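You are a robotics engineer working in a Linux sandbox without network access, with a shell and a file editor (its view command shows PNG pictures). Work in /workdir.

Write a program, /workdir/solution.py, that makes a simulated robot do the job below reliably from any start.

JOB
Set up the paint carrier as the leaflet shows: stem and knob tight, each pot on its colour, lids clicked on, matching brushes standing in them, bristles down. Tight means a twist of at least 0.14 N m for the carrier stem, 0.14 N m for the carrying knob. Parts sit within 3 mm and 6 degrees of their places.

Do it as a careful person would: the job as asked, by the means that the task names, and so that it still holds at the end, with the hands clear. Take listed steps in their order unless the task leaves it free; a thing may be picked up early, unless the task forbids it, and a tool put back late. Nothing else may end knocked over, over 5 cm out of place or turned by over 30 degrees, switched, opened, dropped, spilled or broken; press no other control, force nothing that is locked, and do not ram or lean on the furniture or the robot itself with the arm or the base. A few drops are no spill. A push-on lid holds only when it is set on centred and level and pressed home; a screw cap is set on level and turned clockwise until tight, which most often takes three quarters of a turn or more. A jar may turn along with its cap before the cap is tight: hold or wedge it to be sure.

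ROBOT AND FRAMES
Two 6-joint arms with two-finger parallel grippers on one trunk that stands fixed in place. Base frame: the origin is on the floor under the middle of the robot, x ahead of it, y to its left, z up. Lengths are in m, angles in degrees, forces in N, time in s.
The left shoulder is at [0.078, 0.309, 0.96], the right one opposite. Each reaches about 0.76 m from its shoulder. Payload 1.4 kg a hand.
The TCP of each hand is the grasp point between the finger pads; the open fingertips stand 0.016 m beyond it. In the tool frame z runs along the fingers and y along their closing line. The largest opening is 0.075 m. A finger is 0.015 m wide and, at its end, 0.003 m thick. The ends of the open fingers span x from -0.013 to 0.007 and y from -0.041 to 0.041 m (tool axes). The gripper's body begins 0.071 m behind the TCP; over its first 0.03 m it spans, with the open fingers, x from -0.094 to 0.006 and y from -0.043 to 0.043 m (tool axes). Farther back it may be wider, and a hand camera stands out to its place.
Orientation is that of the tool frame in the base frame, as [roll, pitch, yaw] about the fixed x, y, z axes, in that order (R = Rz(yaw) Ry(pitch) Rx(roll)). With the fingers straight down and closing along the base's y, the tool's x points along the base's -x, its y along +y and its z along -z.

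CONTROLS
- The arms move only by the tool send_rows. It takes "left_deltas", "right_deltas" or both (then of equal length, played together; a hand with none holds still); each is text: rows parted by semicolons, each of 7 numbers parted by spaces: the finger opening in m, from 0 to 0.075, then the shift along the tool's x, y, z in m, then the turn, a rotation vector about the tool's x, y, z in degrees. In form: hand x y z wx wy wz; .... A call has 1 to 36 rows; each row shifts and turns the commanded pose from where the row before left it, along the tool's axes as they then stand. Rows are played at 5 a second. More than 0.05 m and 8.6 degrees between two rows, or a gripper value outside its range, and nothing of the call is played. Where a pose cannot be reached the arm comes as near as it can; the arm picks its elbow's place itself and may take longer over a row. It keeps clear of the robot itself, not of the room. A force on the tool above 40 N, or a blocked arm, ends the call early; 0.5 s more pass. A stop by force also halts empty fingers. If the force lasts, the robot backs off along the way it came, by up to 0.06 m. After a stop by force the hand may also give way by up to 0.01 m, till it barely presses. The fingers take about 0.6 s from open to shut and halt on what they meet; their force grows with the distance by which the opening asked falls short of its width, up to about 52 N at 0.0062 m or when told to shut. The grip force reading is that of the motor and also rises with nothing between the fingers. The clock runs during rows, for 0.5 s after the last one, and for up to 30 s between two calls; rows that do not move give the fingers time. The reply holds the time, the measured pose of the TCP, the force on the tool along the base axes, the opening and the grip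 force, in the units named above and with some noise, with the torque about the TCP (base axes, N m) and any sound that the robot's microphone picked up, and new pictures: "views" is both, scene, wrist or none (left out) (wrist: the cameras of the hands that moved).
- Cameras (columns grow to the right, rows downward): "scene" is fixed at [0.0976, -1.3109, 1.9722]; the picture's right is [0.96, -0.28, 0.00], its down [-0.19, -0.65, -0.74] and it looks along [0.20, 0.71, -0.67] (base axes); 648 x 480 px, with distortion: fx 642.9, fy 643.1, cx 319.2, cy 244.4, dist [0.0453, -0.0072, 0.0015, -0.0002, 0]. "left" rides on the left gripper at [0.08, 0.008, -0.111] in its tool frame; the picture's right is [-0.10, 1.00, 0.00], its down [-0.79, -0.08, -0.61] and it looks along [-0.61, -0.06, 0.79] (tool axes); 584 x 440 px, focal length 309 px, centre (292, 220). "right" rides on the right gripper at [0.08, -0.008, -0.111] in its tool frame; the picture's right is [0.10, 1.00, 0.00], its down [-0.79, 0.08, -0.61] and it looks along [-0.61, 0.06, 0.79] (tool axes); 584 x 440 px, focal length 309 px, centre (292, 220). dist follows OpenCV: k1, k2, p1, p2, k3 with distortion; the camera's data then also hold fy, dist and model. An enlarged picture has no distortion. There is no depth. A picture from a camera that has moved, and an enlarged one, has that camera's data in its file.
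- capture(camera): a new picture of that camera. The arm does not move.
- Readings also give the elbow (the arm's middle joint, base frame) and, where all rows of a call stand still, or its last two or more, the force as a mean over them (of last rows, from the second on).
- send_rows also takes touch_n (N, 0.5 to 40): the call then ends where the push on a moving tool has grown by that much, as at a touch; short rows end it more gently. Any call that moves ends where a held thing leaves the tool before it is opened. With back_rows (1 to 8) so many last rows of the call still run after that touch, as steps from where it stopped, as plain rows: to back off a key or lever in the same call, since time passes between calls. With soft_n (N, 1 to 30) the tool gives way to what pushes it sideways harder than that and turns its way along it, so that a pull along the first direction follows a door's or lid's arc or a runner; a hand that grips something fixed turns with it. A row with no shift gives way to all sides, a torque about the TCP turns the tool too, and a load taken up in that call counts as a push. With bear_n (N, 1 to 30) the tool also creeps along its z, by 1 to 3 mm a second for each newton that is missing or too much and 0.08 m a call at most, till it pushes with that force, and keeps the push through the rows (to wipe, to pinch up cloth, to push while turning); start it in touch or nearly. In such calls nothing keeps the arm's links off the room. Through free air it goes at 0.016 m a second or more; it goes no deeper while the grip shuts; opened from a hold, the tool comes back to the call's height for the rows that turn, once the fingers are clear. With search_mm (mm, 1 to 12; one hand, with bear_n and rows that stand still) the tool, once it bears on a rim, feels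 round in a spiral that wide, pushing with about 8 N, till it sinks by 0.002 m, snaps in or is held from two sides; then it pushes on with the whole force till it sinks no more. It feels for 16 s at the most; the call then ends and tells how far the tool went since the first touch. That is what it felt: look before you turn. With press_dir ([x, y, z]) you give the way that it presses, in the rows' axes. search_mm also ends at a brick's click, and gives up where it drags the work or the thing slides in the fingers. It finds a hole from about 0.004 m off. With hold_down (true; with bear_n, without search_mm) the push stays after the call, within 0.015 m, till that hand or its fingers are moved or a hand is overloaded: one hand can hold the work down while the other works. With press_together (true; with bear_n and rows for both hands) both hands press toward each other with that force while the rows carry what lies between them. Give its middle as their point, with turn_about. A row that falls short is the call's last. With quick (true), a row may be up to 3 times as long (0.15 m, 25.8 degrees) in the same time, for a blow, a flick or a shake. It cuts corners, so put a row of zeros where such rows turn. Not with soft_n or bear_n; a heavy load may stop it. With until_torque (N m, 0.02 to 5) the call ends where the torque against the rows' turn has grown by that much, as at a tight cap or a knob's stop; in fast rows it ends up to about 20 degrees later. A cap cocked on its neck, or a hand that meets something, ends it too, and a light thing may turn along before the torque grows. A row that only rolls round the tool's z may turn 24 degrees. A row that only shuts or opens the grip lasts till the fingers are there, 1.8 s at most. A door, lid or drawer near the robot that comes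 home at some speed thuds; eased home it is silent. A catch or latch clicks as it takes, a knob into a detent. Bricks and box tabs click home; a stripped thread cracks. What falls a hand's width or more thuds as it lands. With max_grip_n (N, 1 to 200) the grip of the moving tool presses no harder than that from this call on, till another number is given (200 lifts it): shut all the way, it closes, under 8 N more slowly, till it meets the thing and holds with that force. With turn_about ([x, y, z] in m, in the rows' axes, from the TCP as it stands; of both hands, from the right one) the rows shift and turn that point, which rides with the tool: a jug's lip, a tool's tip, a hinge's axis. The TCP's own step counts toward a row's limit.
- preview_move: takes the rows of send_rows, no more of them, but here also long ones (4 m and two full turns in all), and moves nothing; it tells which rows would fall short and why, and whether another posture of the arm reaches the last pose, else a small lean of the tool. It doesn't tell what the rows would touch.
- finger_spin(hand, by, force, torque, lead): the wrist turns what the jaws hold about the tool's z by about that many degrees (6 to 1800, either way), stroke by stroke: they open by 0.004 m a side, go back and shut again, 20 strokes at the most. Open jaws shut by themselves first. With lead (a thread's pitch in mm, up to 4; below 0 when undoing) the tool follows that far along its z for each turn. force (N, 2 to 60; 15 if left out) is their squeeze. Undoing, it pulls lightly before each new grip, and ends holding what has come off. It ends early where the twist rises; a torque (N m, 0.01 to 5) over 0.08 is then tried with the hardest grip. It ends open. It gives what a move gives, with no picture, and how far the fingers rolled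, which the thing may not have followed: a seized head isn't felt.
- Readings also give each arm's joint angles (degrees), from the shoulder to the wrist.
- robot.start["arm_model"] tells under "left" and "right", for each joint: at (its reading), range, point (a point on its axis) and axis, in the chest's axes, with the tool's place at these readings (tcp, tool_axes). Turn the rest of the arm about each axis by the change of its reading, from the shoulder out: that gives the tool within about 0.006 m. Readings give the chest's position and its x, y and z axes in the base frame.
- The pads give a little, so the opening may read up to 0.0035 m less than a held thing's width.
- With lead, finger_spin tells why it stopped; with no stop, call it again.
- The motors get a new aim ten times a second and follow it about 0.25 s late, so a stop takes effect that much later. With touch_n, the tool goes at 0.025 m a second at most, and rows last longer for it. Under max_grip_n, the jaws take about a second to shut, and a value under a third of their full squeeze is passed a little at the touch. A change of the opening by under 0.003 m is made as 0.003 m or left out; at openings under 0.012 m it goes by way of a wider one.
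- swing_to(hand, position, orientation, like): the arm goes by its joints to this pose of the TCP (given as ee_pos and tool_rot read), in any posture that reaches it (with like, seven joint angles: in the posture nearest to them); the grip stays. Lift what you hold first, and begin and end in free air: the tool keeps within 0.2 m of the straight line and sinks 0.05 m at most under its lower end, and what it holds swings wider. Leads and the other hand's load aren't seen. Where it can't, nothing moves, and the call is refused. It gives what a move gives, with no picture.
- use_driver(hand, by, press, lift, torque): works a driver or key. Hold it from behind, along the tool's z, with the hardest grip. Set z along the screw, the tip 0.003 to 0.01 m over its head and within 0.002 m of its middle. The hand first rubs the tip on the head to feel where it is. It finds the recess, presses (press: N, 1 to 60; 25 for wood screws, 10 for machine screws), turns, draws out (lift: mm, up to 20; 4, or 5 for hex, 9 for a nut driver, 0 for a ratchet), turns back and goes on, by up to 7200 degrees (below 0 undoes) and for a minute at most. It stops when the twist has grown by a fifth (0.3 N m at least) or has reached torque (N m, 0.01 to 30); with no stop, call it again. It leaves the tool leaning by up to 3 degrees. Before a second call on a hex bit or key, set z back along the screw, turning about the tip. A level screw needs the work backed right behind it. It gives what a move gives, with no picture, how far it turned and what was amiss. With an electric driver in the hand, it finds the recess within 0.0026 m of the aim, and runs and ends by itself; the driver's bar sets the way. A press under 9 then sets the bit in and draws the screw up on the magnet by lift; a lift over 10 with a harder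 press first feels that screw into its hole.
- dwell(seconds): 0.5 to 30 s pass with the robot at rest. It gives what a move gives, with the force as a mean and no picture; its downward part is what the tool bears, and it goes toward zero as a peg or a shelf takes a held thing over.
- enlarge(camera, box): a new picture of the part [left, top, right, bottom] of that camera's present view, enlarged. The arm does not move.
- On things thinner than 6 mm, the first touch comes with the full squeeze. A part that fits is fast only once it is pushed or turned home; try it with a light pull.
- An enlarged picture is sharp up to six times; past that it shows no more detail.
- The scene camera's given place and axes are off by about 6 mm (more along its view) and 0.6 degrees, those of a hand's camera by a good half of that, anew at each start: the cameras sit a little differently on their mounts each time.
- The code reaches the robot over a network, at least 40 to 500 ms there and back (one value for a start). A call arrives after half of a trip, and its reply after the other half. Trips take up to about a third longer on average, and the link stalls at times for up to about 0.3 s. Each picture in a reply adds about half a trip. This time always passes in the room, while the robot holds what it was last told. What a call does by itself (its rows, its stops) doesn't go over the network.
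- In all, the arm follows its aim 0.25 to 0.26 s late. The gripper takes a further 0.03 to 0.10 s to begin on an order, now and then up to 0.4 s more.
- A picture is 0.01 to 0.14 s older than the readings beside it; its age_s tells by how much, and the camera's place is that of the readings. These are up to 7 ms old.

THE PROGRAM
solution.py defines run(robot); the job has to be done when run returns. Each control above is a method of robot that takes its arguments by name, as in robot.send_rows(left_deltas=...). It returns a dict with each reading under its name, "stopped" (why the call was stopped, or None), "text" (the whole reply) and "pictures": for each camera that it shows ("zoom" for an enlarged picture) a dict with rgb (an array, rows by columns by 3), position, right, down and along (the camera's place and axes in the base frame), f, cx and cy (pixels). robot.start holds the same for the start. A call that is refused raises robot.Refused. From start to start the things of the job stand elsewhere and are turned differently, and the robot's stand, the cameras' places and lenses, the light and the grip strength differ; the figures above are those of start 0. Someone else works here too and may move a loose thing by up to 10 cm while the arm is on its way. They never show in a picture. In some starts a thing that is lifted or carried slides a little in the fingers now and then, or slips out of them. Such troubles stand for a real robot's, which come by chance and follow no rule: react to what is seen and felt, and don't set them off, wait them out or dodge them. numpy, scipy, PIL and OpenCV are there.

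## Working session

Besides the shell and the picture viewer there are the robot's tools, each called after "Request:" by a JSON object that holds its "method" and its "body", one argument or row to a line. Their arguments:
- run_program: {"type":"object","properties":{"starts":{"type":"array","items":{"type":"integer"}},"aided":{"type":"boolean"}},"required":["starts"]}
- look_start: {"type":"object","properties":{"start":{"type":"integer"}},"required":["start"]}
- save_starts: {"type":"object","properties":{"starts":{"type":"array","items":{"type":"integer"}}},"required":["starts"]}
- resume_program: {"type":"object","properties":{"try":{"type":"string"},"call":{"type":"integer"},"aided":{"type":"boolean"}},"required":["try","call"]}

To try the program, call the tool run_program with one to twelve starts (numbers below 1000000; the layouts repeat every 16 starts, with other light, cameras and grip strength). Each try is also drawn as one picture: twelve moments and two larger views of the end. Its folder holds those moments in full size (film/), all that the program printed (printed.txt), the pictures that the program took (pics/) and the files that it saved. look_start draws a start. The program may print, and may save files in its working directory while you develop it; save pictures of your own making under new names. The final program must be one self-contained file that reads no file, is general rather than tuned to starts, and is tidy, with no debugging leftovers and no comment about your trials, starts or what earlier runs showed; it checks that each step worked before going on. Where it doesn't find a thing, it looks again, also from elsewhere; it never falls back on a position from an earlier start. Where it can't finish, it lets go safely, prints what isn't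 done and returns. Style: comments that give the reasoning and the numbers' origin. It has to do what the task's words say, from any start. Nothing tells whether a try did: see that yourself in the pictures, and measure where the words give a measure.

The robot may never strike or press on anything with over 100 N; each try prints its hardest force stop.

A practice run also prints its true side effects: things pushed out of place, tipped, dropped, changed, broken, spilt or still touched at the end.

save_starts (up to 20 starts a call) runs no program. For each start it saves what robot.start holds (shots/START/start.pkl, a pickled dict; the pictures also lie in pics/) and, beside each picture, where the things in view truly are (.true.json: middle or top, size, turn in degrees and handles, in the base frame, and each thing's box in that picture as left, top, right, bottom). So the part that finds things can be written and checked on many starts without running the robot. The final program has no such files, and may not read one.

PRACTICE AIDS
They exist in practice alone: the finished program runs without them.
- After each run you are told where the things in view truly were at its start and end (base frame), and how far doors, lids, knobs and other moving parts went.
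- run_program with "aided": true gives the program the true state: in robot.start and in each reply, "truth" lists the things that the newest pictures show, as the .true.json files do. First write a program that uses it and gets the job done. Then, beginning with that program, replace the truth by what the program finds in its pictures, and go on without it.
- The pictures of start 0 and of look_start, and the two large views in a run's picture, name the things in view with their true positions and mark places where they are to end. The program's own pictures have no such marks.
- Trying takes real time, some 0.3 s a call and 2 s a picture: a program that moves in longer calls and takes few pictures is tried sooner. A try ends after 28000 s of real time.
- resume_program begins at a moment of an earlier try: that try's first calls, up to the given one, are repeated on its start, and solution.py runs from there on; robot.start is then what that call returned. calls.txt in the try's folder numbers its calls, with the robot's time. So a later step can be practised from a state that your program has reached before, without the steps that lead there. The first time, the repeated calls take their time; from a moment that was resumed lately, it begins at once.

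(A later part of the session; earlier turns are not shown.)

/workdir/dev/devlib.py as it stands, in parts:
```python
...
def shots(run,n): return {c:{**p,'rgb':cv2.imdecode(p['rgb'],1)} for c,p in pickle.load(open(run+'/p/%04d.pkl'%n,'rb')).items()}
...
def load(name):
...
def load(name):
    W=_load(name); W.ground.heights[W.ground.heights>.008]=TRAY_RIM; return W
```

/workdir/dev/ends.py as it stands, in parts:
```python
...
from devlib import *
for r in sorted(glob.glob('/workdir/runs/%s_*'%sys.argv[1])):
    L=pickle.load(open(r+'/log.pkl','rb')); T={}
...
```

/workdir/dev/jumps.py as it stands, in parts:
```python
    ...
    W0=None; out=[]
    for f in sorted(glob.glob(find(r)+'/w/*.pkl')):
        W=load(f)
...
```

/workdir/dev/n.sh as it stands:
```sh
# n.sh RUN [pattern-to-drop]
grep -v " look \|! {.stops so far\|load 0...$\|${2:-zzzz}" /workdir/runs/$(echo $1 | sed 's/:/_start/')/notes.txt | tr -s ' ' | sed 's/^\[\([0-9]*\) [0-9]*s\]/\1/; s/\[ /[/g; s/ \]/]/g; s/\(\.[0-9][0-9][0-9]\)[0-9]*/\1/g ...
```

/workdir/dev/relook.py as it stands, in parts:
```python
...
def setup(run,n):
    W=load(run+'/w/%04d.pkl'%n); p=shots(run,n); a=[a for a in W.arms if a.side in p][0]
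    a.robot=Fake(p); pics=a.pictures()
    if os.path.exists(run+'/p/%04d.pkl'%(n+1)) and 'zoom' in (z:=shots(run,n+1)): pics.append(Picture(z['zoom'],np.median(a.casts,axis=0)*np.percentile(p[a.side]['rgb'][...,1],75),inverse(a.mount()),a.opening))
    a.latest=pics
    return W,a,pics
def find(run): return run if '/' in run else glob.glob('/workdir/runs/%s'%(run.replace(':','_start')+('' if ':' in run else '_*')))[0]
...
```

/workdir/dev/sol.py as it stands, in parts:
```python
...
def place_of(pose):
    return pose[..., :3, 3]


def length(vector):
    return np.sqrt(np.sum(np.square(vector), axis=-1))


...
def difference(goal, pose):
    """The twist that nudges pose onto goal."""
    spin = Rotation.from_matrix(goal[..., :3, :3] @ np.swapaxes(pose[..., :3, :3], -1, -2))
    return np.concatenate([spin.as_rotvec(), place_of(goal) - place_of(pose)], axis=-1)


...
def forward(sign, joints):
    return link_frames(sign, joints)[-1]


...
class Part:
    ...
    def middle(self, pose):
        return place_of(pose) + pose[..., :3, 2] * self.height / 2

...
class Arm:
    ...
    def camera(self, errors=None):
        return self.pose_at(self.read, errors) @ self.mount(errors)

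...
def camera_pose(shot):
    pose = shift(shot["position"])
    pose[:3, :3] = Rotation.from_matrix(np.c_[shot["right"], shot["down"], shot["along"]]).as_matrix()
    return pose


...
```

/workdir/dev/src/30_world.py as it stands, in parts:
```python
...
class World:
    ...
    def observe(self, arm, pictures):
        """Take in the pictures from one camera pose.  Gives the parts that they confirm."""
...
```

```bash
cd /workdir; cat > dev/whyjump.py <<'E'
import sys; sys.path.insert(0,'/workdir/dev')
from relook import *
sol.trace=lambda *a:0
_u=World.update; _a=World.absorb; S=[]
def u(self,link,surprise,noise):
    S.append(surprise@inverse(link@self.spread@link.T+noise)@surprise); return _u(self,link,surprise,noise)
def ab(self,arm,part,m):
    d=part.middle(arm.camera()@m.pose)-part.middle(part.pose); r=_a(self,arm,part,m)
    OUT.append('%s(n%d s%.2f d%.0fcm %.0fmm chi%.0f)'%(part,m.count,m.support,length(place_of(m.pose))*100,length(d)/MM,S[-1])); return r
World.update=u; World.absorb=ab
for arg in sys.argv[1:]:
    if ':' in arg: run=find(arg); continue
    OUT=[]; W,a,pics=setup(run,int(arg)); W.observe(a,pics); print(arg,a.side,*OUT)
E
python3 dev/whyjump.py 043:200 184 191 201 209 217 043:201 515 518 612 677 900 043:202 90 426 482 502 043:210 426 459;  sh dev/n.sh 043:200 'lower\|push\|line_up\|gauge' | awk '$1>=165 && $1<=310' | cut -c1-110 | head -30
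```

```text
184 right knob(n254 s0.95 d20cm 8mm chi8)
191 right purple brush(n50 s0.98 d31cm 5mm chi3)
201 right yellow pot(n56 s0.96 d48cm 15mm chi14)
209 right base(n280 s0.99 d31cm 19mm chi223) base(n280 s0.99 d31cm 19mm chi222) lid(n36 s0.86 d48cm 12mm chi26) base(n280 s0.99 d31cm 12mm chi191) red brush(n41 s0.98 d38cm 9mm chi6) green brush(n53 s0.96 d36cm 18mm chi18)
217 right yellow brush(n55 s0.98 d36cm 6mm chi7) blue brush(n34 s0.97 d34cm 1mm chi2) purple brush(n56 s1.00 d35cm 3mm chi2)
515 left base(n518 s0.96 d22cm 2mm chi6) lid(n24 s0.71 d33cm 3mm chi44) lid(n24 s0.71 d33cm 3mm chi19) green brush(n102 s0.84 d34cm 2mm chi6) red brush(n75 s0.91 d47cm 2mm chi4) blue brush(n36 s0.92 d50cm 1mm chi3)
518 left base(n380 s0.93 d21cm 1mm chi3) lid(n24 s0.75 d34cm 4mm chi41) lid(n24 s0.75 d34cm 4mm chi33) green brush(n93 s0.85 d33cm 3mm chi13) red brush(n36 s0.97 d46cm 2mm chi4) blue brush(n29 s1.00 d50cm 1mm chi3) lid(n24 s0.83 d34cm 2mm chi19)
612 left lid(n24 s0.67 d45cm 19mm chi66) lid(n24 s0.67 d45cm 19mm chi29) base(n287 s0.87 d27cm 1mm chi1)
677 right lid(n56 s0.98 d30cm 19mm chi57) lid(n56 s0.98 d30cm 19mm chi4) green brush(n37 s0.89 d31cm 1mm chi4) base(n273 s0.91 d44cm 1mm chi27) blue brush(n31 s1.00 d43cm 1mm chi3) yellow brush(n38 s1.00 d44cm 1mm chi1) purple brush(n37 s1.00 d45cm 1mm chi1)
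900 right green brush(n232 s0.84 d15cm 10mm chi52) green brush(n232 s0.84 d15cm 10mm chi35) green brush(n85 s0.93 d24cm 6mm chi17)
90 left base(n521 s0.96 d21cm 1mm chi1) lid(n39 s0.85 d35cm 14mm chi36) lid(n39 s0.85 d35cm 14mm chi36) lid(n26 s0.85 d42cm 0mm chi3) green brush(n91 s1.00 d43cm 5mm chi5) red brush(n101 s0.98 d46cm 4mm chi4) blue brush(n79 s0.96 d50cm 3mm chi4) knob(n18 s1.00 d52cm 2mm chi3) lid(n39 s0.77 d36cm 4mm chi28)
426 right base(n427 s0.94 d25cm 4mm chi1) lid(n45 s0.89 d36cm 10mm chi36) lid(n45 s0.89 d36cm 10mm chi4) lid(n25 s1.00 d42cm 1mm chi2)
482 left base(n513 s0.95 d25cm 1mm chi0) lid(n27 s0.74 d33cm 4mm chi49) lid(n27 s0.74 d33cm 4mm chi12) green brush(n27 s0.93 d46cm 1mm chi1) red brush(n33 s0.91 d49cm 0mm chi1)
502 right lid(n351 s0.90 d18cm 3mm chi3) blue brush(n27 s0.96 d37cm 0mm chi1) yellow brush(n28 s1.00 d37cm 1mm chi2) red brush(n28 s1.00 d38cm 0mm chi1) lid(n64 s0.83 d22cm 1mm chi1)
426 left green pot(n39 s0.82 d40cm 12mm chi4)
459 left green pot(n376 s0.94 d17cm 15mm chi9)
165 stroke -76 [-2.2 2.2 5.3] 0.02 [1.44 0.84 0.09] 160 [-0.03 0.07 0.02]
172 ! {'stopped': 'stopped in row 23 (left hand): the torque grew by the amount asked; the commanded pose is n
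172 stroke -76 [-1.9 2.7 -0.3] inf [1.29 0.21 -1.55] 129 [-0.11 -0.09 -0.08]
178 ! {'stopped': 'stopped in row 4 (left hand): the torque grew by the amount asked; the commanded pose is no
178 stroke -76 [0.7 2.6 -1.5] inf [-0.27 -0.29 -0.27] 122 [0.01 0.02 -0.14]
180 MOVE 4.0 knob right None lean -12 turn 0.0 None
192 load 0.88 [0.15 0.07 0.05 1.18 0.74 -0.63]
192 held [-0.05 0.17 -0. 0.03 1.12 -0.92] 0.039
197 load 1.00
201 load 1.00
203 load 1.00
205 load 1.00
209 load 1.00
211 load 1.00
217 load 1.00
219 load 1.00
223 load 1.00
246 load 1.00
256 load 1.00
258 load 1.00
260 load 1.00
273 load 1.00
292 in [-0.3 0.44 9.11] 0.4
297 SETBACK the base is not seen where it was
307 swing left 160.0 10.000 0.19
```

```bash
cd /workdir; python3 dev/whyjump.py 043:200 $(ls runs/043_start200/w | awk '$1+0<=197 {print $1+0}') | grep right | sed 's/ s[01]\.[0-9]*//g; s/ d[0-9]*cm//g' | cut -c1-170; python3 - <<'E'
import sys; sys.path.insert(0,'/workdir/dev')
from relook import *
L=pickle.load(open('/workdir/runs/043_start201/log.pkl','rb'))
for n in range(902,907):
    l=L[n]; print(n,l[0],l[1].get('right_deltas','').count(';')+1,l[2].get('right_ee_pos'),l[2].get('right_tool_rot'),l[2].get('right_contact_force'))
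for n in (904,905):
    for c,p in shots(find('043:201'),n).items(): print(n,p['position'],p['along'],p.get('age_s'))
E
```

```text
3 right base(n206 15mm chi15)
5 right base(n281 40mm chi271) base(n281 40mm chi102)
7 right base(n358 13mm chi175) base(n358 13mm chi174)
9 right base(n360 14mm chi29)
11 right
13 right base(n352 17mm chi359) base(n352 17mm chi308) base(n352 17mm chi302)
15 right
17 right
19 right
21 right
57 right base(n205 46mm chi376) base(n205 46mm chi340) base(n207 4mm chi296) lid(n61 27mm chi39) lid(n61 27mm chi39) lid(n61 27mm chi39) lid(n61 27mm chi39) red brush(n44
59 right knob(n37 22mm chi19) red brush(n37 6mm chi4) yellow brush(n41 4mm chi1) green brush(n47 14mm chi6) blue brush(n48 6mm chi3) purple brush(n49 6mm chi4)
61 right yellow brush(n57 13mm chi43) yellow brush(n57 13mm chi27) purple brush(n51 13mm chi24) blue brush(n56 4mm chi11) red brush(n50 4mm chi10) green brush(n37 8mm chi
63 right base(n241 24mm chi275) base(n241 24mm chi274) red brush(n57 12mm chi6) green brush(n39 4mm chi0) blue brush(n57 12mm chi8)
65 right
67 right
69 right base(n177 39mm chi289) base(n177 39mm chi289) yellow pot(n65 22mm chi86) yellow pot(n65 22mm chi84) lid(n38 18mm chi13) base(n179 24mm chi260) yellow pot(n65 7mm
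71 right lid(n32 12mm chi22)
73 right base(n292 14mm chi224) base(n292 14mm chi224) red brush(n48 3mm chi4) blue brush(n48 2mm chi2) lid(n62 12mm chi18) yellow brush(n48 16mm chi19) purple brush(n46 
75 right
77 right
79 right green brush(n46 2mm chi1)
81 right
83 right
85 right green pot(n53 32mm chi62) green pot(n53 32mm chi39) green pot(n55 18mm chi32)
184 right knob(n254 8mm chi8)
187 right knob(n70 5mm chi15)
191 right purple brush(n50 5mm chi3)
194 right
197 right base(n315 12mm chi32)
902 send_rows 10 [0.5267, -0.2143, 0.8752] [-179.9, 3.4, -177.9] [4.5, 0.6, -0.2]
903 send_rows 9 [0.5205, -0.2135, 0.7831] [179.6, 28.1, -177.1] [-0.7, -0.8, -1.4]
904 capture 1 None None None
905 enlarge 1 None None None
906 send_rows 11 [0.5263, -0.2116, 0.8737] [179.5, 28.9, -177.1] [0.4, -0.2, -1.2]
904 [ 0.4  -0.23  0.84] [ 0.91  0.11 -0.41] 0.04
905 [ 0.4  -0.23  0.84] [ 0.91  0.11 -0.41] 0.025
```

```bash
cd /workdir; python3 dev/relook.py 043:200 3 5 7 9 11 15 && python3 - <<'E'
import cv2; im=cv2.imread('/workdir/dev/m.png'); cv2.imwrite('/workdir/dev/m.png',cv2.resize(im,None,fx=.8,fy=.8,interpolation=cv2.INTER_AREA))
E
```

```text
3 ['base'] miss []
5 [] miss ['base']
7 [] miss ['base']
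9 ['base'] miss []
11 [] miss ['base']
15 [] miss ['base']
```

View /workdir/dev/m.png

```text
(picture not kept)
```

```bash
cd /workdir; python3 dev/whyjump.py 043:201 904 908 910; cat > /tmp/a.py <<'E'
import sys; sys.path.insert(0,'/workdir/dev')
from relook import *
run=find('043:201')
for n in (900,904,908,910):
    W=load(run+'/w/%04d.pkl'%n); a=W.arms[0]; b=W.brushes[2]
    print(n,W.errors['right'][ZERO]/DEG,a.read/DEG,place_of(a.camera()),a.camera()[:3,2],place_of(b.pose),b.pose[:3,2])
E
python3 /tmp/a.py; cat > dev/calib.py <<'E'
import sys; sys.path.insert(0,'/workdir/dev')
from relook import *
sol.trace=lambda *a:0
_a=World.absorb
def ab(self,arm,part,m):
    r=_a(self,arm,part,m); OUT.append(('%.0f' if r else '(%.0f)')%(100*m.support)); return r
World.absorb=ab
for run in sorted(sum((glob.glob('/workdir/runs/%s_*'%r) for r in sys.argv[1:]),[])):
    line=[]; side=None
    for f in sorted(glob.glob(run+'/w/*.pkl'))[:30]:
        OUT=[]; W,a,pics=setup(run,int(f[-8:-4]))
        if len(W.sought)>1: break
        W.observe(a,pics); line.append(('| ' if a.side!=side else '')+(''.join(OUT) or '-')); side=a.side
    print(run[14:].replace('_start',':'),*line)
E
python3 dev/calib.py 043 030 038
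```

```text
904 right
908 right base(n199 s0.89 d42cm 2mm chi4) green brush(n46 s0.93 d40cm 3mm chi4)
910 right green brush(n227 s0.92 d24cm 3mm chi11)
900 [ 0.17  0.26 -0.5  -5.28  0.39 -1.63] [ 9.89 61.75 51.95 62.53 90.52  7.87] [ 0.44 -0.22  0.16] [ 0.72  0.11 -0.68] [ 0.45 -0.21  0.02] [1.   0.08 0.  ]
904 [ 0.17  0.25 -0.5  -5.28  0.39 -1.63] [11.2  39.91 99.39 12.8  93.5   7.33] [ 0.4  -0.23  0.1 ] [ 0.94  0.14 -0.32] [ 0.62 -0.2   0.01] [-1.   -0.08  0.  ]
908 [ 0.17  0.25 -0.5  -5.28  0.39 -1.63] [11.2  29.65 72.88 68.36 90.03  2.66] [ 0.35 -0.24  0.3 ] [ 0.77  0.2  -0.61] [ 0.62 -0.2   0.01] [-1.   -0.08  0.  ]
910 [ 0.17  0.27 -0.5  -5.29  0.4  -1.63] [ 11.23  40.16 100.02  11.28  93.2    7.13] [ 0.4  -0.23  0.1 ] [ 0.94  0.15 -0.31] [ 0.62 -0.2   0.01] [-1.   -0.08  0.  ]
030:10 | 100 97 98 99 98 99 93 99 100 94 | 99 99 100 98 100 95 94 99 100 96
030:101 | 98 97 96 98 96 96 96 - - 94 | 99 98 98 96 97 97 98 - - 96
030:11 | 72 (100)100 99 99 96 93 97 99 100 97 | 100 99 99 100 97 98 93 100 99 96
030:19 | - 99 98 98 96 99 90 93 100 100 95 | 99 99 99 97 98 93 98 99 100 95
030:40 | 89 99 97 95 98 99 99 - - 93 | 99 100 100 99 93 97 86 - - 96
030:6 | 96 99 97 94 99 99 99 100 100 96 | 99 98 100 98 94 98 99 100 100 96
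038:0 | 100 97 96 92 98 100 97 100 99 95 | 99 100 98 96 91 98 99 100 100 94
038:12 | - - - - - 100 98 98 98 99 99 93 99 100 96 | 99 93 98 97 99 98 98 100 100 96
038:5 | 99 98 96 98 97 90 96 100 100 95 | 99 97 98 95 98 98 99 100 100 95
038:7 | 100 100 99 98 99 98 99 100 100 95 | 100 92 99 98 99 98 98 99 99 95
038:8 | 88 98 99 100 99 98 96 - - 96 | 97 99 99 99 93 97 88 - - 95
038:9 | - - - - - - - - 100 95 95 99 97 99 97 99 99 93 | 100 97 95 99 98 97 98 99 99 95
043:200 | 65 (99)(99) (97)(97) 59 - (99)(99)(99) - - - - | - 99 93 98 99 99 95 82 - - 93
043:201 | - - 98 97 97 99 99 100 97 99 100 95 | 100 98 98 100 98 97 99 100 99 96
043:202 | 100 98 97 97 98 98 95 100 100 96 | 100 95 99 98 93 98 99 100 100 95
043:203 | - 99 98 97 93 99 97 99 99 100 95 | 100 98 99 98 92 96 98 99 99 96
043:204 | - - - - - 100 98 99 98 99 99 98 99 100 96 | 99 94 98 95 99 98 98 100 99 95
043:205 | 100 98 98 93 99 98 98 99 100 95 | 99 99 98 99 99 98 78 99 100 96
043:206 | - 100 98 100 99 99 99 99 100 100 94 | 100 99 100 99 99 100 92 99 - 96
043:207 | 100 99 99 97 99 98 91 99 100 95 | 99 97 100 99 93 99 99 98 99 95
043:208 | 100 97 98 93 98 99 98 99 100 95 | 99 100 99 98 92 98 98 99 100 94
043:209 | 100 100 99 92 99 98 99 100 100 95 | 98 97 99 100 97 92 97 99 99 95
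043:210 | 100 98 98 100 98 98 91 99 100 95 | 100 98 93 99 99 98 98 99 100 96
043:211 | - 97 99 97 95 88 97 98 100 99 94 | 100 99 99 97 97 91 98 99 99 95
```

```bash
cd /workdir; python3 dev/relook.py 043:201 904b 910 && python3 - <<'E'
import cv2; im=cv2.imread('/workdir/dev/m.png'); cv2.imwrite('/workdir/dev/m.png',cv2.resize(im,None,fx=.8,fy=.8,interpolation=cv2.INTER_AREA))
import pickle
L=pickle.load(open('/workdir/runs/043_start201/log.pkl','rb'))
for n in (903,909): print({k:v for k,v in L[n][2].items() if k.startswith('right')})
E
```

```text
904 [] miss ['green brush']
910 ['green brush'] miss []
{'right_ee_pos': [0.5205, -0.2135, 0.7831], 'right_tool_rot': [179.6, 28.1, -177.1], 'right_contact_force': [-0.7, -0.8, -1.4], 'right_torque': [0.02, 0.01, 0.03], 'right_opening': 0.0248, 'right_grasp_force': 0.1, 'right_joint angles': [11.2, 39.9, 0.0, 99.4, 12.8, 93.5, 7.4], 'right_elbow': [0.246, -0.2629, 1.1618], "right joints allow a turn about the tool's z of": [110.0, -130.0]}
{'right_ee_pos': [0.5215, -0.2123, 0.78], 'right_tool_rot': [179.3, 28.7, -176.9], 'right_contact_force': [0.4, -0.5, 0.6], 'right_torque': [0.03, 0.03, 0.05], 'right_opening': 0.025, 'right_grasp_force': 0.0, 'right_joint angles': [11.2, 40.2, 0.0, 100.0, 11.3, 93.2, 7.1], 'right_elbow': [0.247, -0.2631, 1.1619], "right joints allow a turn about the tool's z of": [110.0, -130.0]}
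```

View /workdir/dev/m.png

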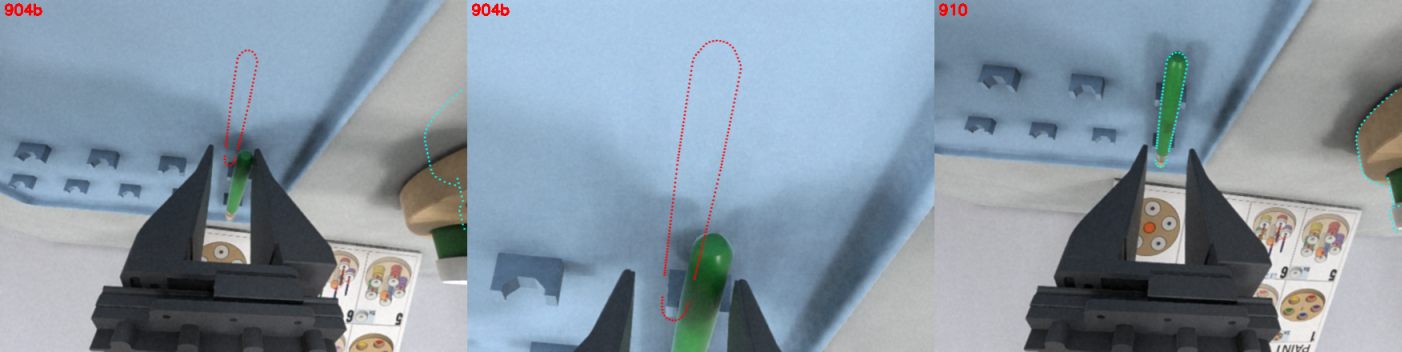

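```bash
cd /workdir; cat > /tmp/a.py <<'E'
import sys; sys.path.insert(0,'/workdir/dev')
from relook import *
run=find('043:201'); L=pickle.load(open(run+'/log.pkl','rb'))
for n,m in ((904,904),(904,905),(910,910),(910,911)):
    W=load(run+'/w/%04d.pkl'%n); a=W.arms[0]; s=list(shots(run,m).values())[0]
    print(m,difference(camera_pose(s),forward(a.sign,a.read)@a.nominal_mount)/np.repeat([DEG,MM],3),s['age_s'],L[m][2].get('time'),(a.aim-a.read)/DEG)
print([L[n][2].get('time') for n in range(900,911)]); print(L[903][1]); print(L[903][2]['text'][-300:]); print(L[904][2]['text'])
E
python3 /tmp/a.py
```

```text
904 [ 0.08 -0.06 -0.    0.52  0.4  -0.41] 0.04 None [ 0.1  -0.72  0.16 -0.68  0.16  0.02]
905 [ 0.09 -0.07  0.    0.62  0.4  -0.31] 0.025 None [ 0.1  -0.72  0.16 -0.68  0.16  0.02]
910 [ 0.04 -0.03  0.02  0.44  0.14 -0.68] 0.042 None [ 0.05 -0.38  0.78 -0.8   0.36  0.21]
911 [ 0.04 -0.03  0.02  0.44  0.14 -0.78] 0.026 None [ 0.05 -0.38  0.78 -0.8   0.36  0.21]
[None, None, 1472.8, 1476.3, None, None, 1479.8, 1481.9, None, 1492.4, None]
{'right_deltas': '0.024800 -0.003234 0.000613 0.005468 -0.016988 -1.203693 -0.059459; 0.024800 -0.005151 0.001093 0.010847 -0.037725 -2.407220 -0.109406; 0.024800 -0.004342 0.001290 0.015764 -0.065890 -3.610291 -0.139891; 0.024800 -0.000200 0.000848 0.014595 -0.076806 -3.609444 -0.110100; 0.024800 0.003696 0.000388 0.012728 -0.087512 -3.608357 -0.079542; 0.024800 0.007230 -0.000089 0.010216 -0.097960 -3.607018 -0.048233; 0.024800 0.010300 -0.000582 0.007126 -0.108102 -3.605417 -0.016191; 0.024800 0.008324 -0.000668 0.002696 -0.077466 -2.402591 0.007378; 0.024800 0.004523 -0.000420 0.000660 -0.040309 -1.200958 0.009218'}
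: 0.0248
right_grasp_force: 0.1
right_joint angles: [11.2, 39.9, 0.0, 99.4, 12.8, 93.5, 7.4]
right_elbow: [0.246, -0.2629, 1.1618]
right joints allow a turn about the tool's z of: [110.0, -130.0]
chest position: [0.0001, 0.0003, 0.9599]
chest axes: [[1.0, 0.0, 0.0], [0.0, 1.0, 0.0], [0.0, 0.0, 1.0]]
taken
```

```bash
cd /workdir; ls dev dev/src; wc -l dev/src/*.py; cat dev/src/30_world.py
```

```text
dev:
__pycache__
basefit.py
basefit2.py
basefit3.py
basemoves.py
body.py
build.sh
calib.py
calls.py
cmp.py
col.py
devlib.py
drift.py
drops.py
ends.py
errfit.py
errfit2.py
ev.sh
exam.py
final.py
fk1.py
fric.py
full.py
good_032.py
grip.py
hfit.py
insp.py
jumps.py
ld.py
leaf.py
lib0.py
m.png
m2.png
mont.py
n.sh
offw.py
plat.py
poses.pkl
prof.py
proffit.py
proffit2.py
redisc.py
regress.py
relook.py
sc0.png
sc1.png
sc2.png
sc3.png
sol.py
src
steps.py
stiff.py
stray.py
sub.py
summ.py
t_vis.py
tru.py
why.py
whyjump.py
wview.py
yaw0.py

dev/src:
00_head.py
05_trace.py
10_geometry.py
20_vision.py
30_world.py
35_ground.py
40_arm.py
50_paths.py
60_survey.py
62_strays.py
65_check.py
70_grips.py
80_skills.py
85_screw.py
90_plan.py
     9 dev/src/00_head.py
     1 dev/src/05_trace.py
   241 dev/src/10_geometry.py
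   409 dev/src/20_vision.py
   340 dev/src/30_world.py
    89 dev/src/35_ground.py
   217 dev/src/40_arm.py
   141 dev/src/50_paths.py
   101 dev/src/60_survey.py
   172 dev/src/62_strays.py
    67 dev/src/65_check.py
   142 dev/src/70_grips.py
   257 dev/src/80_skills.py
   126 dev/src/85_screw.py
   195 dev/src/90_plan.py
  2507 total


# ======================================================================================
# What is where.  The arms' readings are off by millimetres and degrees, so one Kalman
# filter holds both the errors of the two arms and the places of the parts, and every
# picture refines both.  Its frame is the base frame, lifted so that the table is z = 0.
# ======================================================================================

USUAL_TABLE_HEIGHT = 0.74       # first guess only: the filter measures the height
SIGHT = 0.5                     # farther off, a brush is under 7 pixels wide

# The unknowns of one arm: joint zeros, sag (per N m, joints 2 to 5), scale of the gear
# play, twist of the arm's foot, twist of the camera on its mount, and a leftover twist
# of the tool that is drawn anew for each picture.  Means and spreads come from fitting
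# this model to views of the carrier base, widened to cover the errors in the data sheet.
ZERO, SAG, PLAY, FOOT, MOUNT, LEFTOVER = (slice(a, b) for a, b in
                                          ((0, 6), (6, 10), (10, 11), (11, 17), (17, 23), (23, 29)))
ARM_MEAN = np.r_[np.zeros(6), np.array([0.04, -0.03, 0.28, 0.1]) * DEG, 1.0, np.zeros(18)]
ARM_SPREAD = np.r_[np.array([0.4, 0.4, 0.4, 2.5, 2.5, 2.5, 0.03, 0.05, 0.15, 0.4]) * DEG, 0.25,
                   [0.6 * DEG] * 3, [9 * MM] * 3, [0.25 * DEG] * 3, [2.2 * MM] * 3,
                   [0.15 * DEG] * 3, [0.7 * MM] * 3]
PLAY_BY_TRAVEL = np.array([0.12, 0.04, 0.0, 0.01, 0.055, 0.04]) * DEG
PLAY_BY_WEIGHT = np.array([0.0, 0.0, 0.0, 0.15, 0.12, 0.0]) * DEG


def level_spread(xy, z=0.0, yaw=0.0, tilt=0.0):
    """Covariance of a twist from standard deviations."""
    return np.diag(np.square([tilt, tilt, yaw, xy, xy, z]))


def into_axes(pose, spread):
    """A twist's covariance, from outer axes into those of the pose."""
    both = block_diag(pose[:3, :3], pose[:3, :3])
    return both.T @ spread @ both


class World:
    def __init__(self):
        self.base, self.stem, self.knob = Part("base", WOOD), Part("stem", WOOD), Part("knob", ORANGE)
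        self.pots = [Part("pot", paint) for paint in PAINTS]
        self.lids = [Part("lid", WHITE) for _ in PAINTS]
        self.brushes = [Part("brush", paint) for paint in PAINTS]
        self.parts = [self.base, self.stem, self.knob] + self.pots + self.lids + self.brushes
        self.sought = {self.base}       # if one of these is missing, each picture is searched for it
        self.surveyed = self.inspected = False
        self.arms, self.ground = [], Ground()
        # The bar that carries the two arms; the leaflet and the brush rests join it once seen.
        self.fixtures = [Box(raised(BAR_POSE, -USUAL_TABLE_HEIGHT), BAR_SIZE)]
        size = len(ARM_MEAN)
        self.slot = {side: slice(i * size, (i + 1) * size) for i, side in enumerate(SIDES)}
        self.slot.update({part: slice(2 * size + 6 * i, 2 * size + 6 * i + 6)
                          for i, part in enumerate(self.parts)})
        self.errors = {side: ARM_MEAN.copy() for side in SIDES}
        self.spread = np.diag(np.r_[ARM_SPREAD, ARM_SPREAD, np.zeros(6 * len(self.parts))] ** 2)
        heights = [FOOT.stop - 1, size + FOOT.stop - 1]
        self.spread[np.ix_(heights, heights)] += 0.02 ** 2

    # ---- the parts -------------------------------------------------------------------

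    def fitted(self):
        return [part for part in self.parts if part.state == "fitted"]

    def members(self, part):
        """What is rigidly joined to this part.  The brushes stand loosely, so they never are."""
        riders = [rider for rider in self.fitted() if part is self.base and rider.fast and rider.kind != "brush"]
        return [(part, np.eye(4))] + [(rider, rider.pose) for rider in riders]

    def pose_of(self, part):
        return self.base.pose @ part.pose if part.state == "fitted" else part.pose

    def seat_of(self, part):
        return self.base.pose @ part.seat()

    def open_wells(self, part):
        """The wells to which this part may go.  The lids are all alike."""
        taken = [lid.well for lid in self.lids if lid.state == "fitted"]
        return [well for well in PAINTS if well not in taken] if part.kind == "lid" else [part.well]

    def solids(self, without=(), frame=np.eye(4)):
        """All parts that are not in a hand.  A lost part counts where it was last seen."""
        return [solid for part in self.parts
                if part.pose is not None and part.state != "held" and part not in without
                for solid in part.solids(inverse(frame) @ self.pose_of(part))]

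    def loosen(self, part, xy, yaw):
        """Note that a part may have been pushed about."""
        self.spread[self.slot[part], self.slot[part]] += level_spread(xy, yaw=yaw)

    def put(self, part, pose, spread):
        """Start afresh on a loose part."""
        slot = self.slot[part]
        self.spread[slot, :] = self.spread[:, slot] = 0.0
        self.spread[slot, slot] = spread
        part.state, part.pose, part.misses, part.fast = "loose", pose, 0, False

    def lose(self, part, pose):
        """Note that a part is somewhere near this pose, and no longer sure to be the right way up."""
        part.state, part.pose = "lost", pose
        self.sought.discard(part)

    # ---- the filter ------------------------------------------------------------------

    def begin_picture(self, arm):
        """Forget the last picture's leftover twist, and let the arm's model drift a little,
        as it fits only locally."""
        slot = self.slot[arm.side]
        fresh = slice(slot.start + LEFTOVER.start, slot.stop)
        self.spread[fresh, :] = self.spread[:, fresh] = 0.0
        self.errors[arm.side][LEFTOVER] = 0.0
        drift = np.zeros(len(ARM_MEAN))
        drift[FOOT], drift[LEFTOVER] = [0.01 * DEG] * 3 + [0.08 * MM] * 3, ARM_SPREAD[LEFTOVER]
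        self.spread[slot, slot] += np.diag(drift ** 2)

    def sensitivity(self, arm, part):
        """How the part's pose in the camera changes with each unknown of the filter."""
        errors, step = self.errors[arm.side], 1e-5
        camera = arm.camera()
        moves = difference(arm.camera(errors + step * np.eye(len(errors))), camera).T / step
        out = np.zeros((6, len(self.spread)))
        out[:, self.slot[arm.side]] = -lever(place_of(part.pose) - place_of(camera)) @ moves
        out[:, self.slot[part]] = np.eye(6)
        return block_diag(camera[:3, :3], camera[:3, :3]).T @ out

    def absorb(self, arm, part, match):
        """Kalman update with a fitted outline."""
        strength, directions = np.linalg.eigh(match.information)
        root = np.sqrt(np.maximum(strength, 1.0))
        rows = root[:, None] * directions.T
        surprise = (directions.T @ match.gradient / root
                    - rows @ difference(inverse(arm.camera()) @ part.pose, match.pose))
        noise = rows @ match.shared_errors(part, arm.focal) @ rows.T + np.eye(6)
        return self.update(rows @ self.sensitivity(arm, part), surprise, noise)

    def ground_part(self, part):
        """Kalman update with the fact that a loose part rests on the table or on a tray."""
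        lowest, floor = part.lowest(part.pose), self.ground.height(part.middle(part.pose))
        link = np.eye(len(self.spread))[[self.slot[part].stop - 1]]
        if floor < TRAY_RIM and lowest - floor < 0.7 * TRAY_FLOOR:
            self.update(link, np.array([floor - lowest]), np.array([[(0.3 * MM) ** 2]]))

    def update(self, link, surprise, noise):
        """False, and no change, if the measurement is too surprising."""
        expected = inverse(link @ self.spread @ link.T + noise)
        if surprise @ expected @ surprise > 12 + 3 * len(surprise):
            return False
        gain = self.spread @ link.T @ expected
        change = gain @ surprise
        self.spread -= gain @ link @ self.spread
        self.spread = (self.spread + self.spread.T) / 2
        for side in SIDES:
            self.errors[side] += change[self.slot[side]]
        for part in self.parts:
            if part.state == "loose":
                part.pose = nudge(part.pose, change[self.slot[part]])
        return True

    # ---- pictures --------------------------------------------------------------------

    def outline(self, arm, members):
        """The outline of these parts, with all that may stand between them and this camera."""
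        camera, own = arm.camera(), [part for part, _ in members]
        adrift = self.fitted() if self.base.misses else []
        in_the_way = self.solids(own + adrift, camera) + [other.body(camera) for other in self.arms if other is not arm]
        if arm.holding is not None:
            in_the_way += arm.holding.solids(arm.holding.pose)
        orderly = own[0] in self.sought or own[0].state == "fitted"
        return (Outline if orderly else StrayOutline)(members, in_the_way)

    def observe(self, arm, pictures):
        """Take in the pictures from one camera pose.  Gives the parts that they confirm."""
        self.begin_picture(arm)
        eye = place_of(arm.camera())
        loose = sorted((part for part in self.parts if part.state == "loose"),
                       key=lambda part: length(place_of(part.pose) - eye) - part.radius)
        seen = [part for part in loose if self.track(arm, pictures, part)]
        seen += [arm.holding] if arm.holding is not None and self.check_load(arm, pictures) else []
        return seen + [part for part in self.parts if part in self.sought and part not in seen
                       and (part.state == "lost" or part.state == "loose" and part.misses)
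                       and self.discover(arm, pictures[0], part)]

    def check_load(self, arm, pictures):
        """Measure how the held part lies in the fingers.  Between two flat pads it can slide
        along them and swivel about the closing line, and hardly move otherwise.  It counts as
        having slid only if its outline fits clearly better elsewhere."""
        part, tool = arm.holding, inverse(arm.mount())
        outline = Outline([(part, np.eye(4))], self.solids(frame=arm.camera()), held=True)

        def spread_for(slide):
            spread = np.diag(np.square([0.7 * DEG, slide * DEG / MM, 0.7 * DEG, slide, min(slide, 1.5 * MM), slide]))
            to_foot = lever(place_of(part.pose) - place_of(tool))
            return to_foot @ into_axes(arm.mount(), spread) @ to_foot.T

        spread = spread_for(arm.load_doubt)
        match = outline.refine(pictures, part.pose, part.pose, spread, (2 + 2 * arm.load_doubt / MM, 2.5, 2.0))
        to_beat = max(match.support + 0.1, 0.8) if match and match.support > 0.6 else 0.65
        starts = list(tool @ turn("y", np.array([0, 10, -10, 20, -20, 30, -30]) * DEG) @ arm.mount() @ part.pose)
        if to_beat < 0.8:
            starts += [start @ shift(slide * MM * UP) for slide in (-9, 9, -18) for start in starts]
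        for start in starts if to_beat < 0.9 else ():
            rival = outline.fit(pictures, start, spread_for(5 * MM))
            if rival and rival.support > to_beat:
                match, spread, to_beat = rival, spread_for(8 * MM), rival.support + 0.03
        if match is None or match.support < 0.5:
            return False
        gain = spread @ inverse(spread + match.shared_errors(part, arm.focal))
        change = gain @ difference(match.pose, part.pose)
        trace("load", "%.2f" % match.support, *((change / np.repeat([DEG, MM], 3),) if length(change[3:]) > MM else ()))
        part.pose, arm.load_doubt = nudge(part.pose, change), 0.3 * MM
        return True

    def track(self, arm, pictures, part):
        """Measure a loose part where it is expected; count a miss if it is not there."""
        camera = arm.camera()
        guess = inverse(camera) @ part.pose
        outline = self.outline(arm, self.members(part))
        points, _, _, shown = outline.points(pictures[0], guess)
        least_points, least_share = (50, 0.05) if part is self.base else (16, 0.45 if part in self.sought else 0.25)
        if len(points) < least_points or shown < least_share or length(place_of(guess)) - part.radius > SIGHT:
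            return False
        link = self.sensitivity(arm, part)
        spread = 2 * link @ self.spread @ link.T + level_spread(1.5 * MM, 1.5 * MM, 1.5 * DEG, 1.5 * DEG)
        # Only the base shows its yaw, and a fit catches a yaw that is off by a few degrees at most.
        steps = int(2 * np.sqrt(np.diag(self.spread)[self.slot[part]][2]) / (5 * DEG)) * (part is self.base)
        match = best_of(outline.fit(pictures, guess @ turn("z", 5 * DEG * step), spread)
                        for step in range(-steps, steps + 1))
        if match and match.support > 0.55 and (part is not self.base
                                               or self.paint_votes(outline, pictures[0], match.pose).sum() > -4):
            for _ in range(2):
                if self.absorb(arm, part, match):
                    part.misses = 0
                    return True
                self.loosen(part, 0.01, 10 * DEG)
        part.misses += 1
        return False

    def discover(self, arm, picture, part):
        """Search the whole picture for a part."""
        camera = arm.camera()
        outline = self.outline(arm, self.members(part))
        blind = np.sqrt(np.diag(self.spread)[self.slot[arm.side]][FOOT][-1])
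        spread = into_axes(camera, level_spread(0.004 + 0.15 * part.radius, 0.002 + blind, 6 * DEG,
                                                1.5 * DEG + 2 * blind))
        slid = sorted((outline.slide(picture, inverse(camera) @ pose, spread)
                       for pose in self.guesses(camera, picture, part)), key=lambda item: -item[0])
        poses = [pose for agreement, pose in slid[:3] if agreement > 0.25]
        if part is self.base:
            poses = [max(pose @ turn("z", np.arange(0, 360, 72) * DEG),
                         key=lambda turned: self.paint_votes(outline, picture, turned).sum()) for pose in poses]
        matches = [outline.fit([picture], pose, spread) for pose in poses]
        match = best_of(match for match in matches if match and self.convincing(outline, picture, part, match)
                        and self.vacant(part, camera @ match.pose))
        if match is None:
            return False
        before = part.state, part.pose, part.misses, self.spread.copy()
        self.put(part, resting(part, camera @ match.pose),
                 level_spread(0.03, 0.0 if part is self.base else 0.003, 20 * DEG))
        if self.absorb(arm, part, match):
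            return True
        part.state, part.pose, part.misses, self.spread = before
        return False

    def paint_votes(self, outline, picture, pose):
        """Only their paints tell the wells apart.  For each, with the base at this pose: how many of
        24 points on its pot, or else on its spot, show the right paint, less those that show another."""
        painted = {part: part.solids(pose @ part.pose)[0] for part in self.fitted() if part.colour in PAINTS}
        votes = []
        for pot in self.pots:
            ring = (POT_MOUTH[0], BASE_TOP + 0.005) if pot in painted else (0.7 * WELL_SPOT[0], WELL_FLOOR)
            points = apply(pose @ shift(well_centre(pot.colour)), circle(*ring, 24))
            points = points[picture.at(picture.free, picture.project(points)) > 0]
            for solid in outline.in_the_way + [painted[part] for part in painted if part is not pot]:
                points = points[~solid.hides(np.zeros(3), points)]
            label = picture.at(picture.label, picture.project(points))
            votes.append(2 * np.sum(label == pot.colour) - np.isin(label, PAINTS).sum())
        return np.array(votes)

    def convincing(self, outline, picture, part, match):
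        points, _, _, shown = outline.points(picture, match.pose)
        if part.kind == "base":
            votes = self.paint_votes(outline, picture, match.pose)
            return match.support > 0.65 and shown > 0.15 and np.sum(votes >= 3) - np.sum(votes <= -3) >= 2
        return match.support > 0.72 and shown > 0.65 and len(points) >= 16

    def others(self, part, without=()):
        """The solids that a sighting of this part must not be explained by."""
        return self.fixtures + self.solids([other for other in self.parts if other.state == "lost"]
                                           + [member for member, _ in self.members(part)] + list(without))

    def vacant(self, part, pose):
        middle = part.middle(pose)[None]
        return all(solid.distance(middle)[0] > min(part.radius, part.height / 2) / 2 for solid in self.others(part))

    def guesses(self, camera, picture, part):
        """Resting poses that could explain the patches of the part's colour.  Pots and lids
        hide most of the base, so its knob serves as a mark for it, too."""
        known, eye = self.others(part), place_of(camera)
        heights = {part: {"base": BASE_TOP, "brush": 0.014}.get(part.kind, part.height / 2 + 0.003)}
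        if part is self.base and self.knob.fast:
            heights[self.knob] = self.knob.middle(self.knob.seat())[2]
        for mark, pixels in [(mark, pixels) for mark in heights for pixels in patches(picture, mark)]:
            middle, rays = heights[mark], picture.rays(pixels) @ camera[:3, :3].T
            if rays[:, 2].max() > -0.1:
                continue
            points = eye + rays * ((middle - eye[2]) / rays[:, 2:])
            centre = np.median(points, axis=0)
            area = len(pixels) * (apply(inverse(camera), centre[None])[0, 2] / picture.f) ** 2
            if not (0.3 < area / (2 * mark.radius * max(mark.height, mark.radius)) < 5
                    and centre[0] > 0.1 and length(centre - eye) - part.radius < SIGHT):
                continue
            if part is not self.base and any(solid.hides(eye, centre[None])[0] for solid in known):
                continue
            if part is self.base:
                yield from shift(centre - middle * UP) @ turn("z", np.arange(0, 360, 12) * DEG)
            elif part.kind == "brush":
                along = heading(np.linalg.svd(points - centre, full_matrices=False)[2][0])
                for yaw in (along, along + np.pi):
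                    yield shift(centre) @ turn("z", yaw) @ turn("y", np.pi / 2) @ shift(-0.085 * UP)
            else:
                yield shift(centre - part.height / 2 * UP)


def patches(picture, part):
    """Pixels of each connected patch that could be this part."""
    mask = ((picture.label == part.colour) & (picture.free > 0)).astype(np.uint8)
    mask = cv2.morphologyEx(mask, cv2.MORPH_OPEN, np.ones((3, 3), np.uint8))
    count, index, stats, _ = cv2.connectedComponentsWithStats(mask, connectivity=4)
    for i in range(1, count):
        if stats[i, cv2.CC_STAT_AREA] > 80:
            yield np.argwhere(index == i)[:, ::-1]


def resting(part, pose):
    """The nearest pose in which the part rests on the table or on a tray."""
    if part.kind == "brush":
        pose = aligned(pose, unit(pose[:3, 2] * [1, 1, 0]))
        pose[2, 3] = 0.016
    else:
        pose = aligned(pose, UP)
        pose[2, 3] = 0.0 if part.kind == "base" else 0.003
    return pose
```

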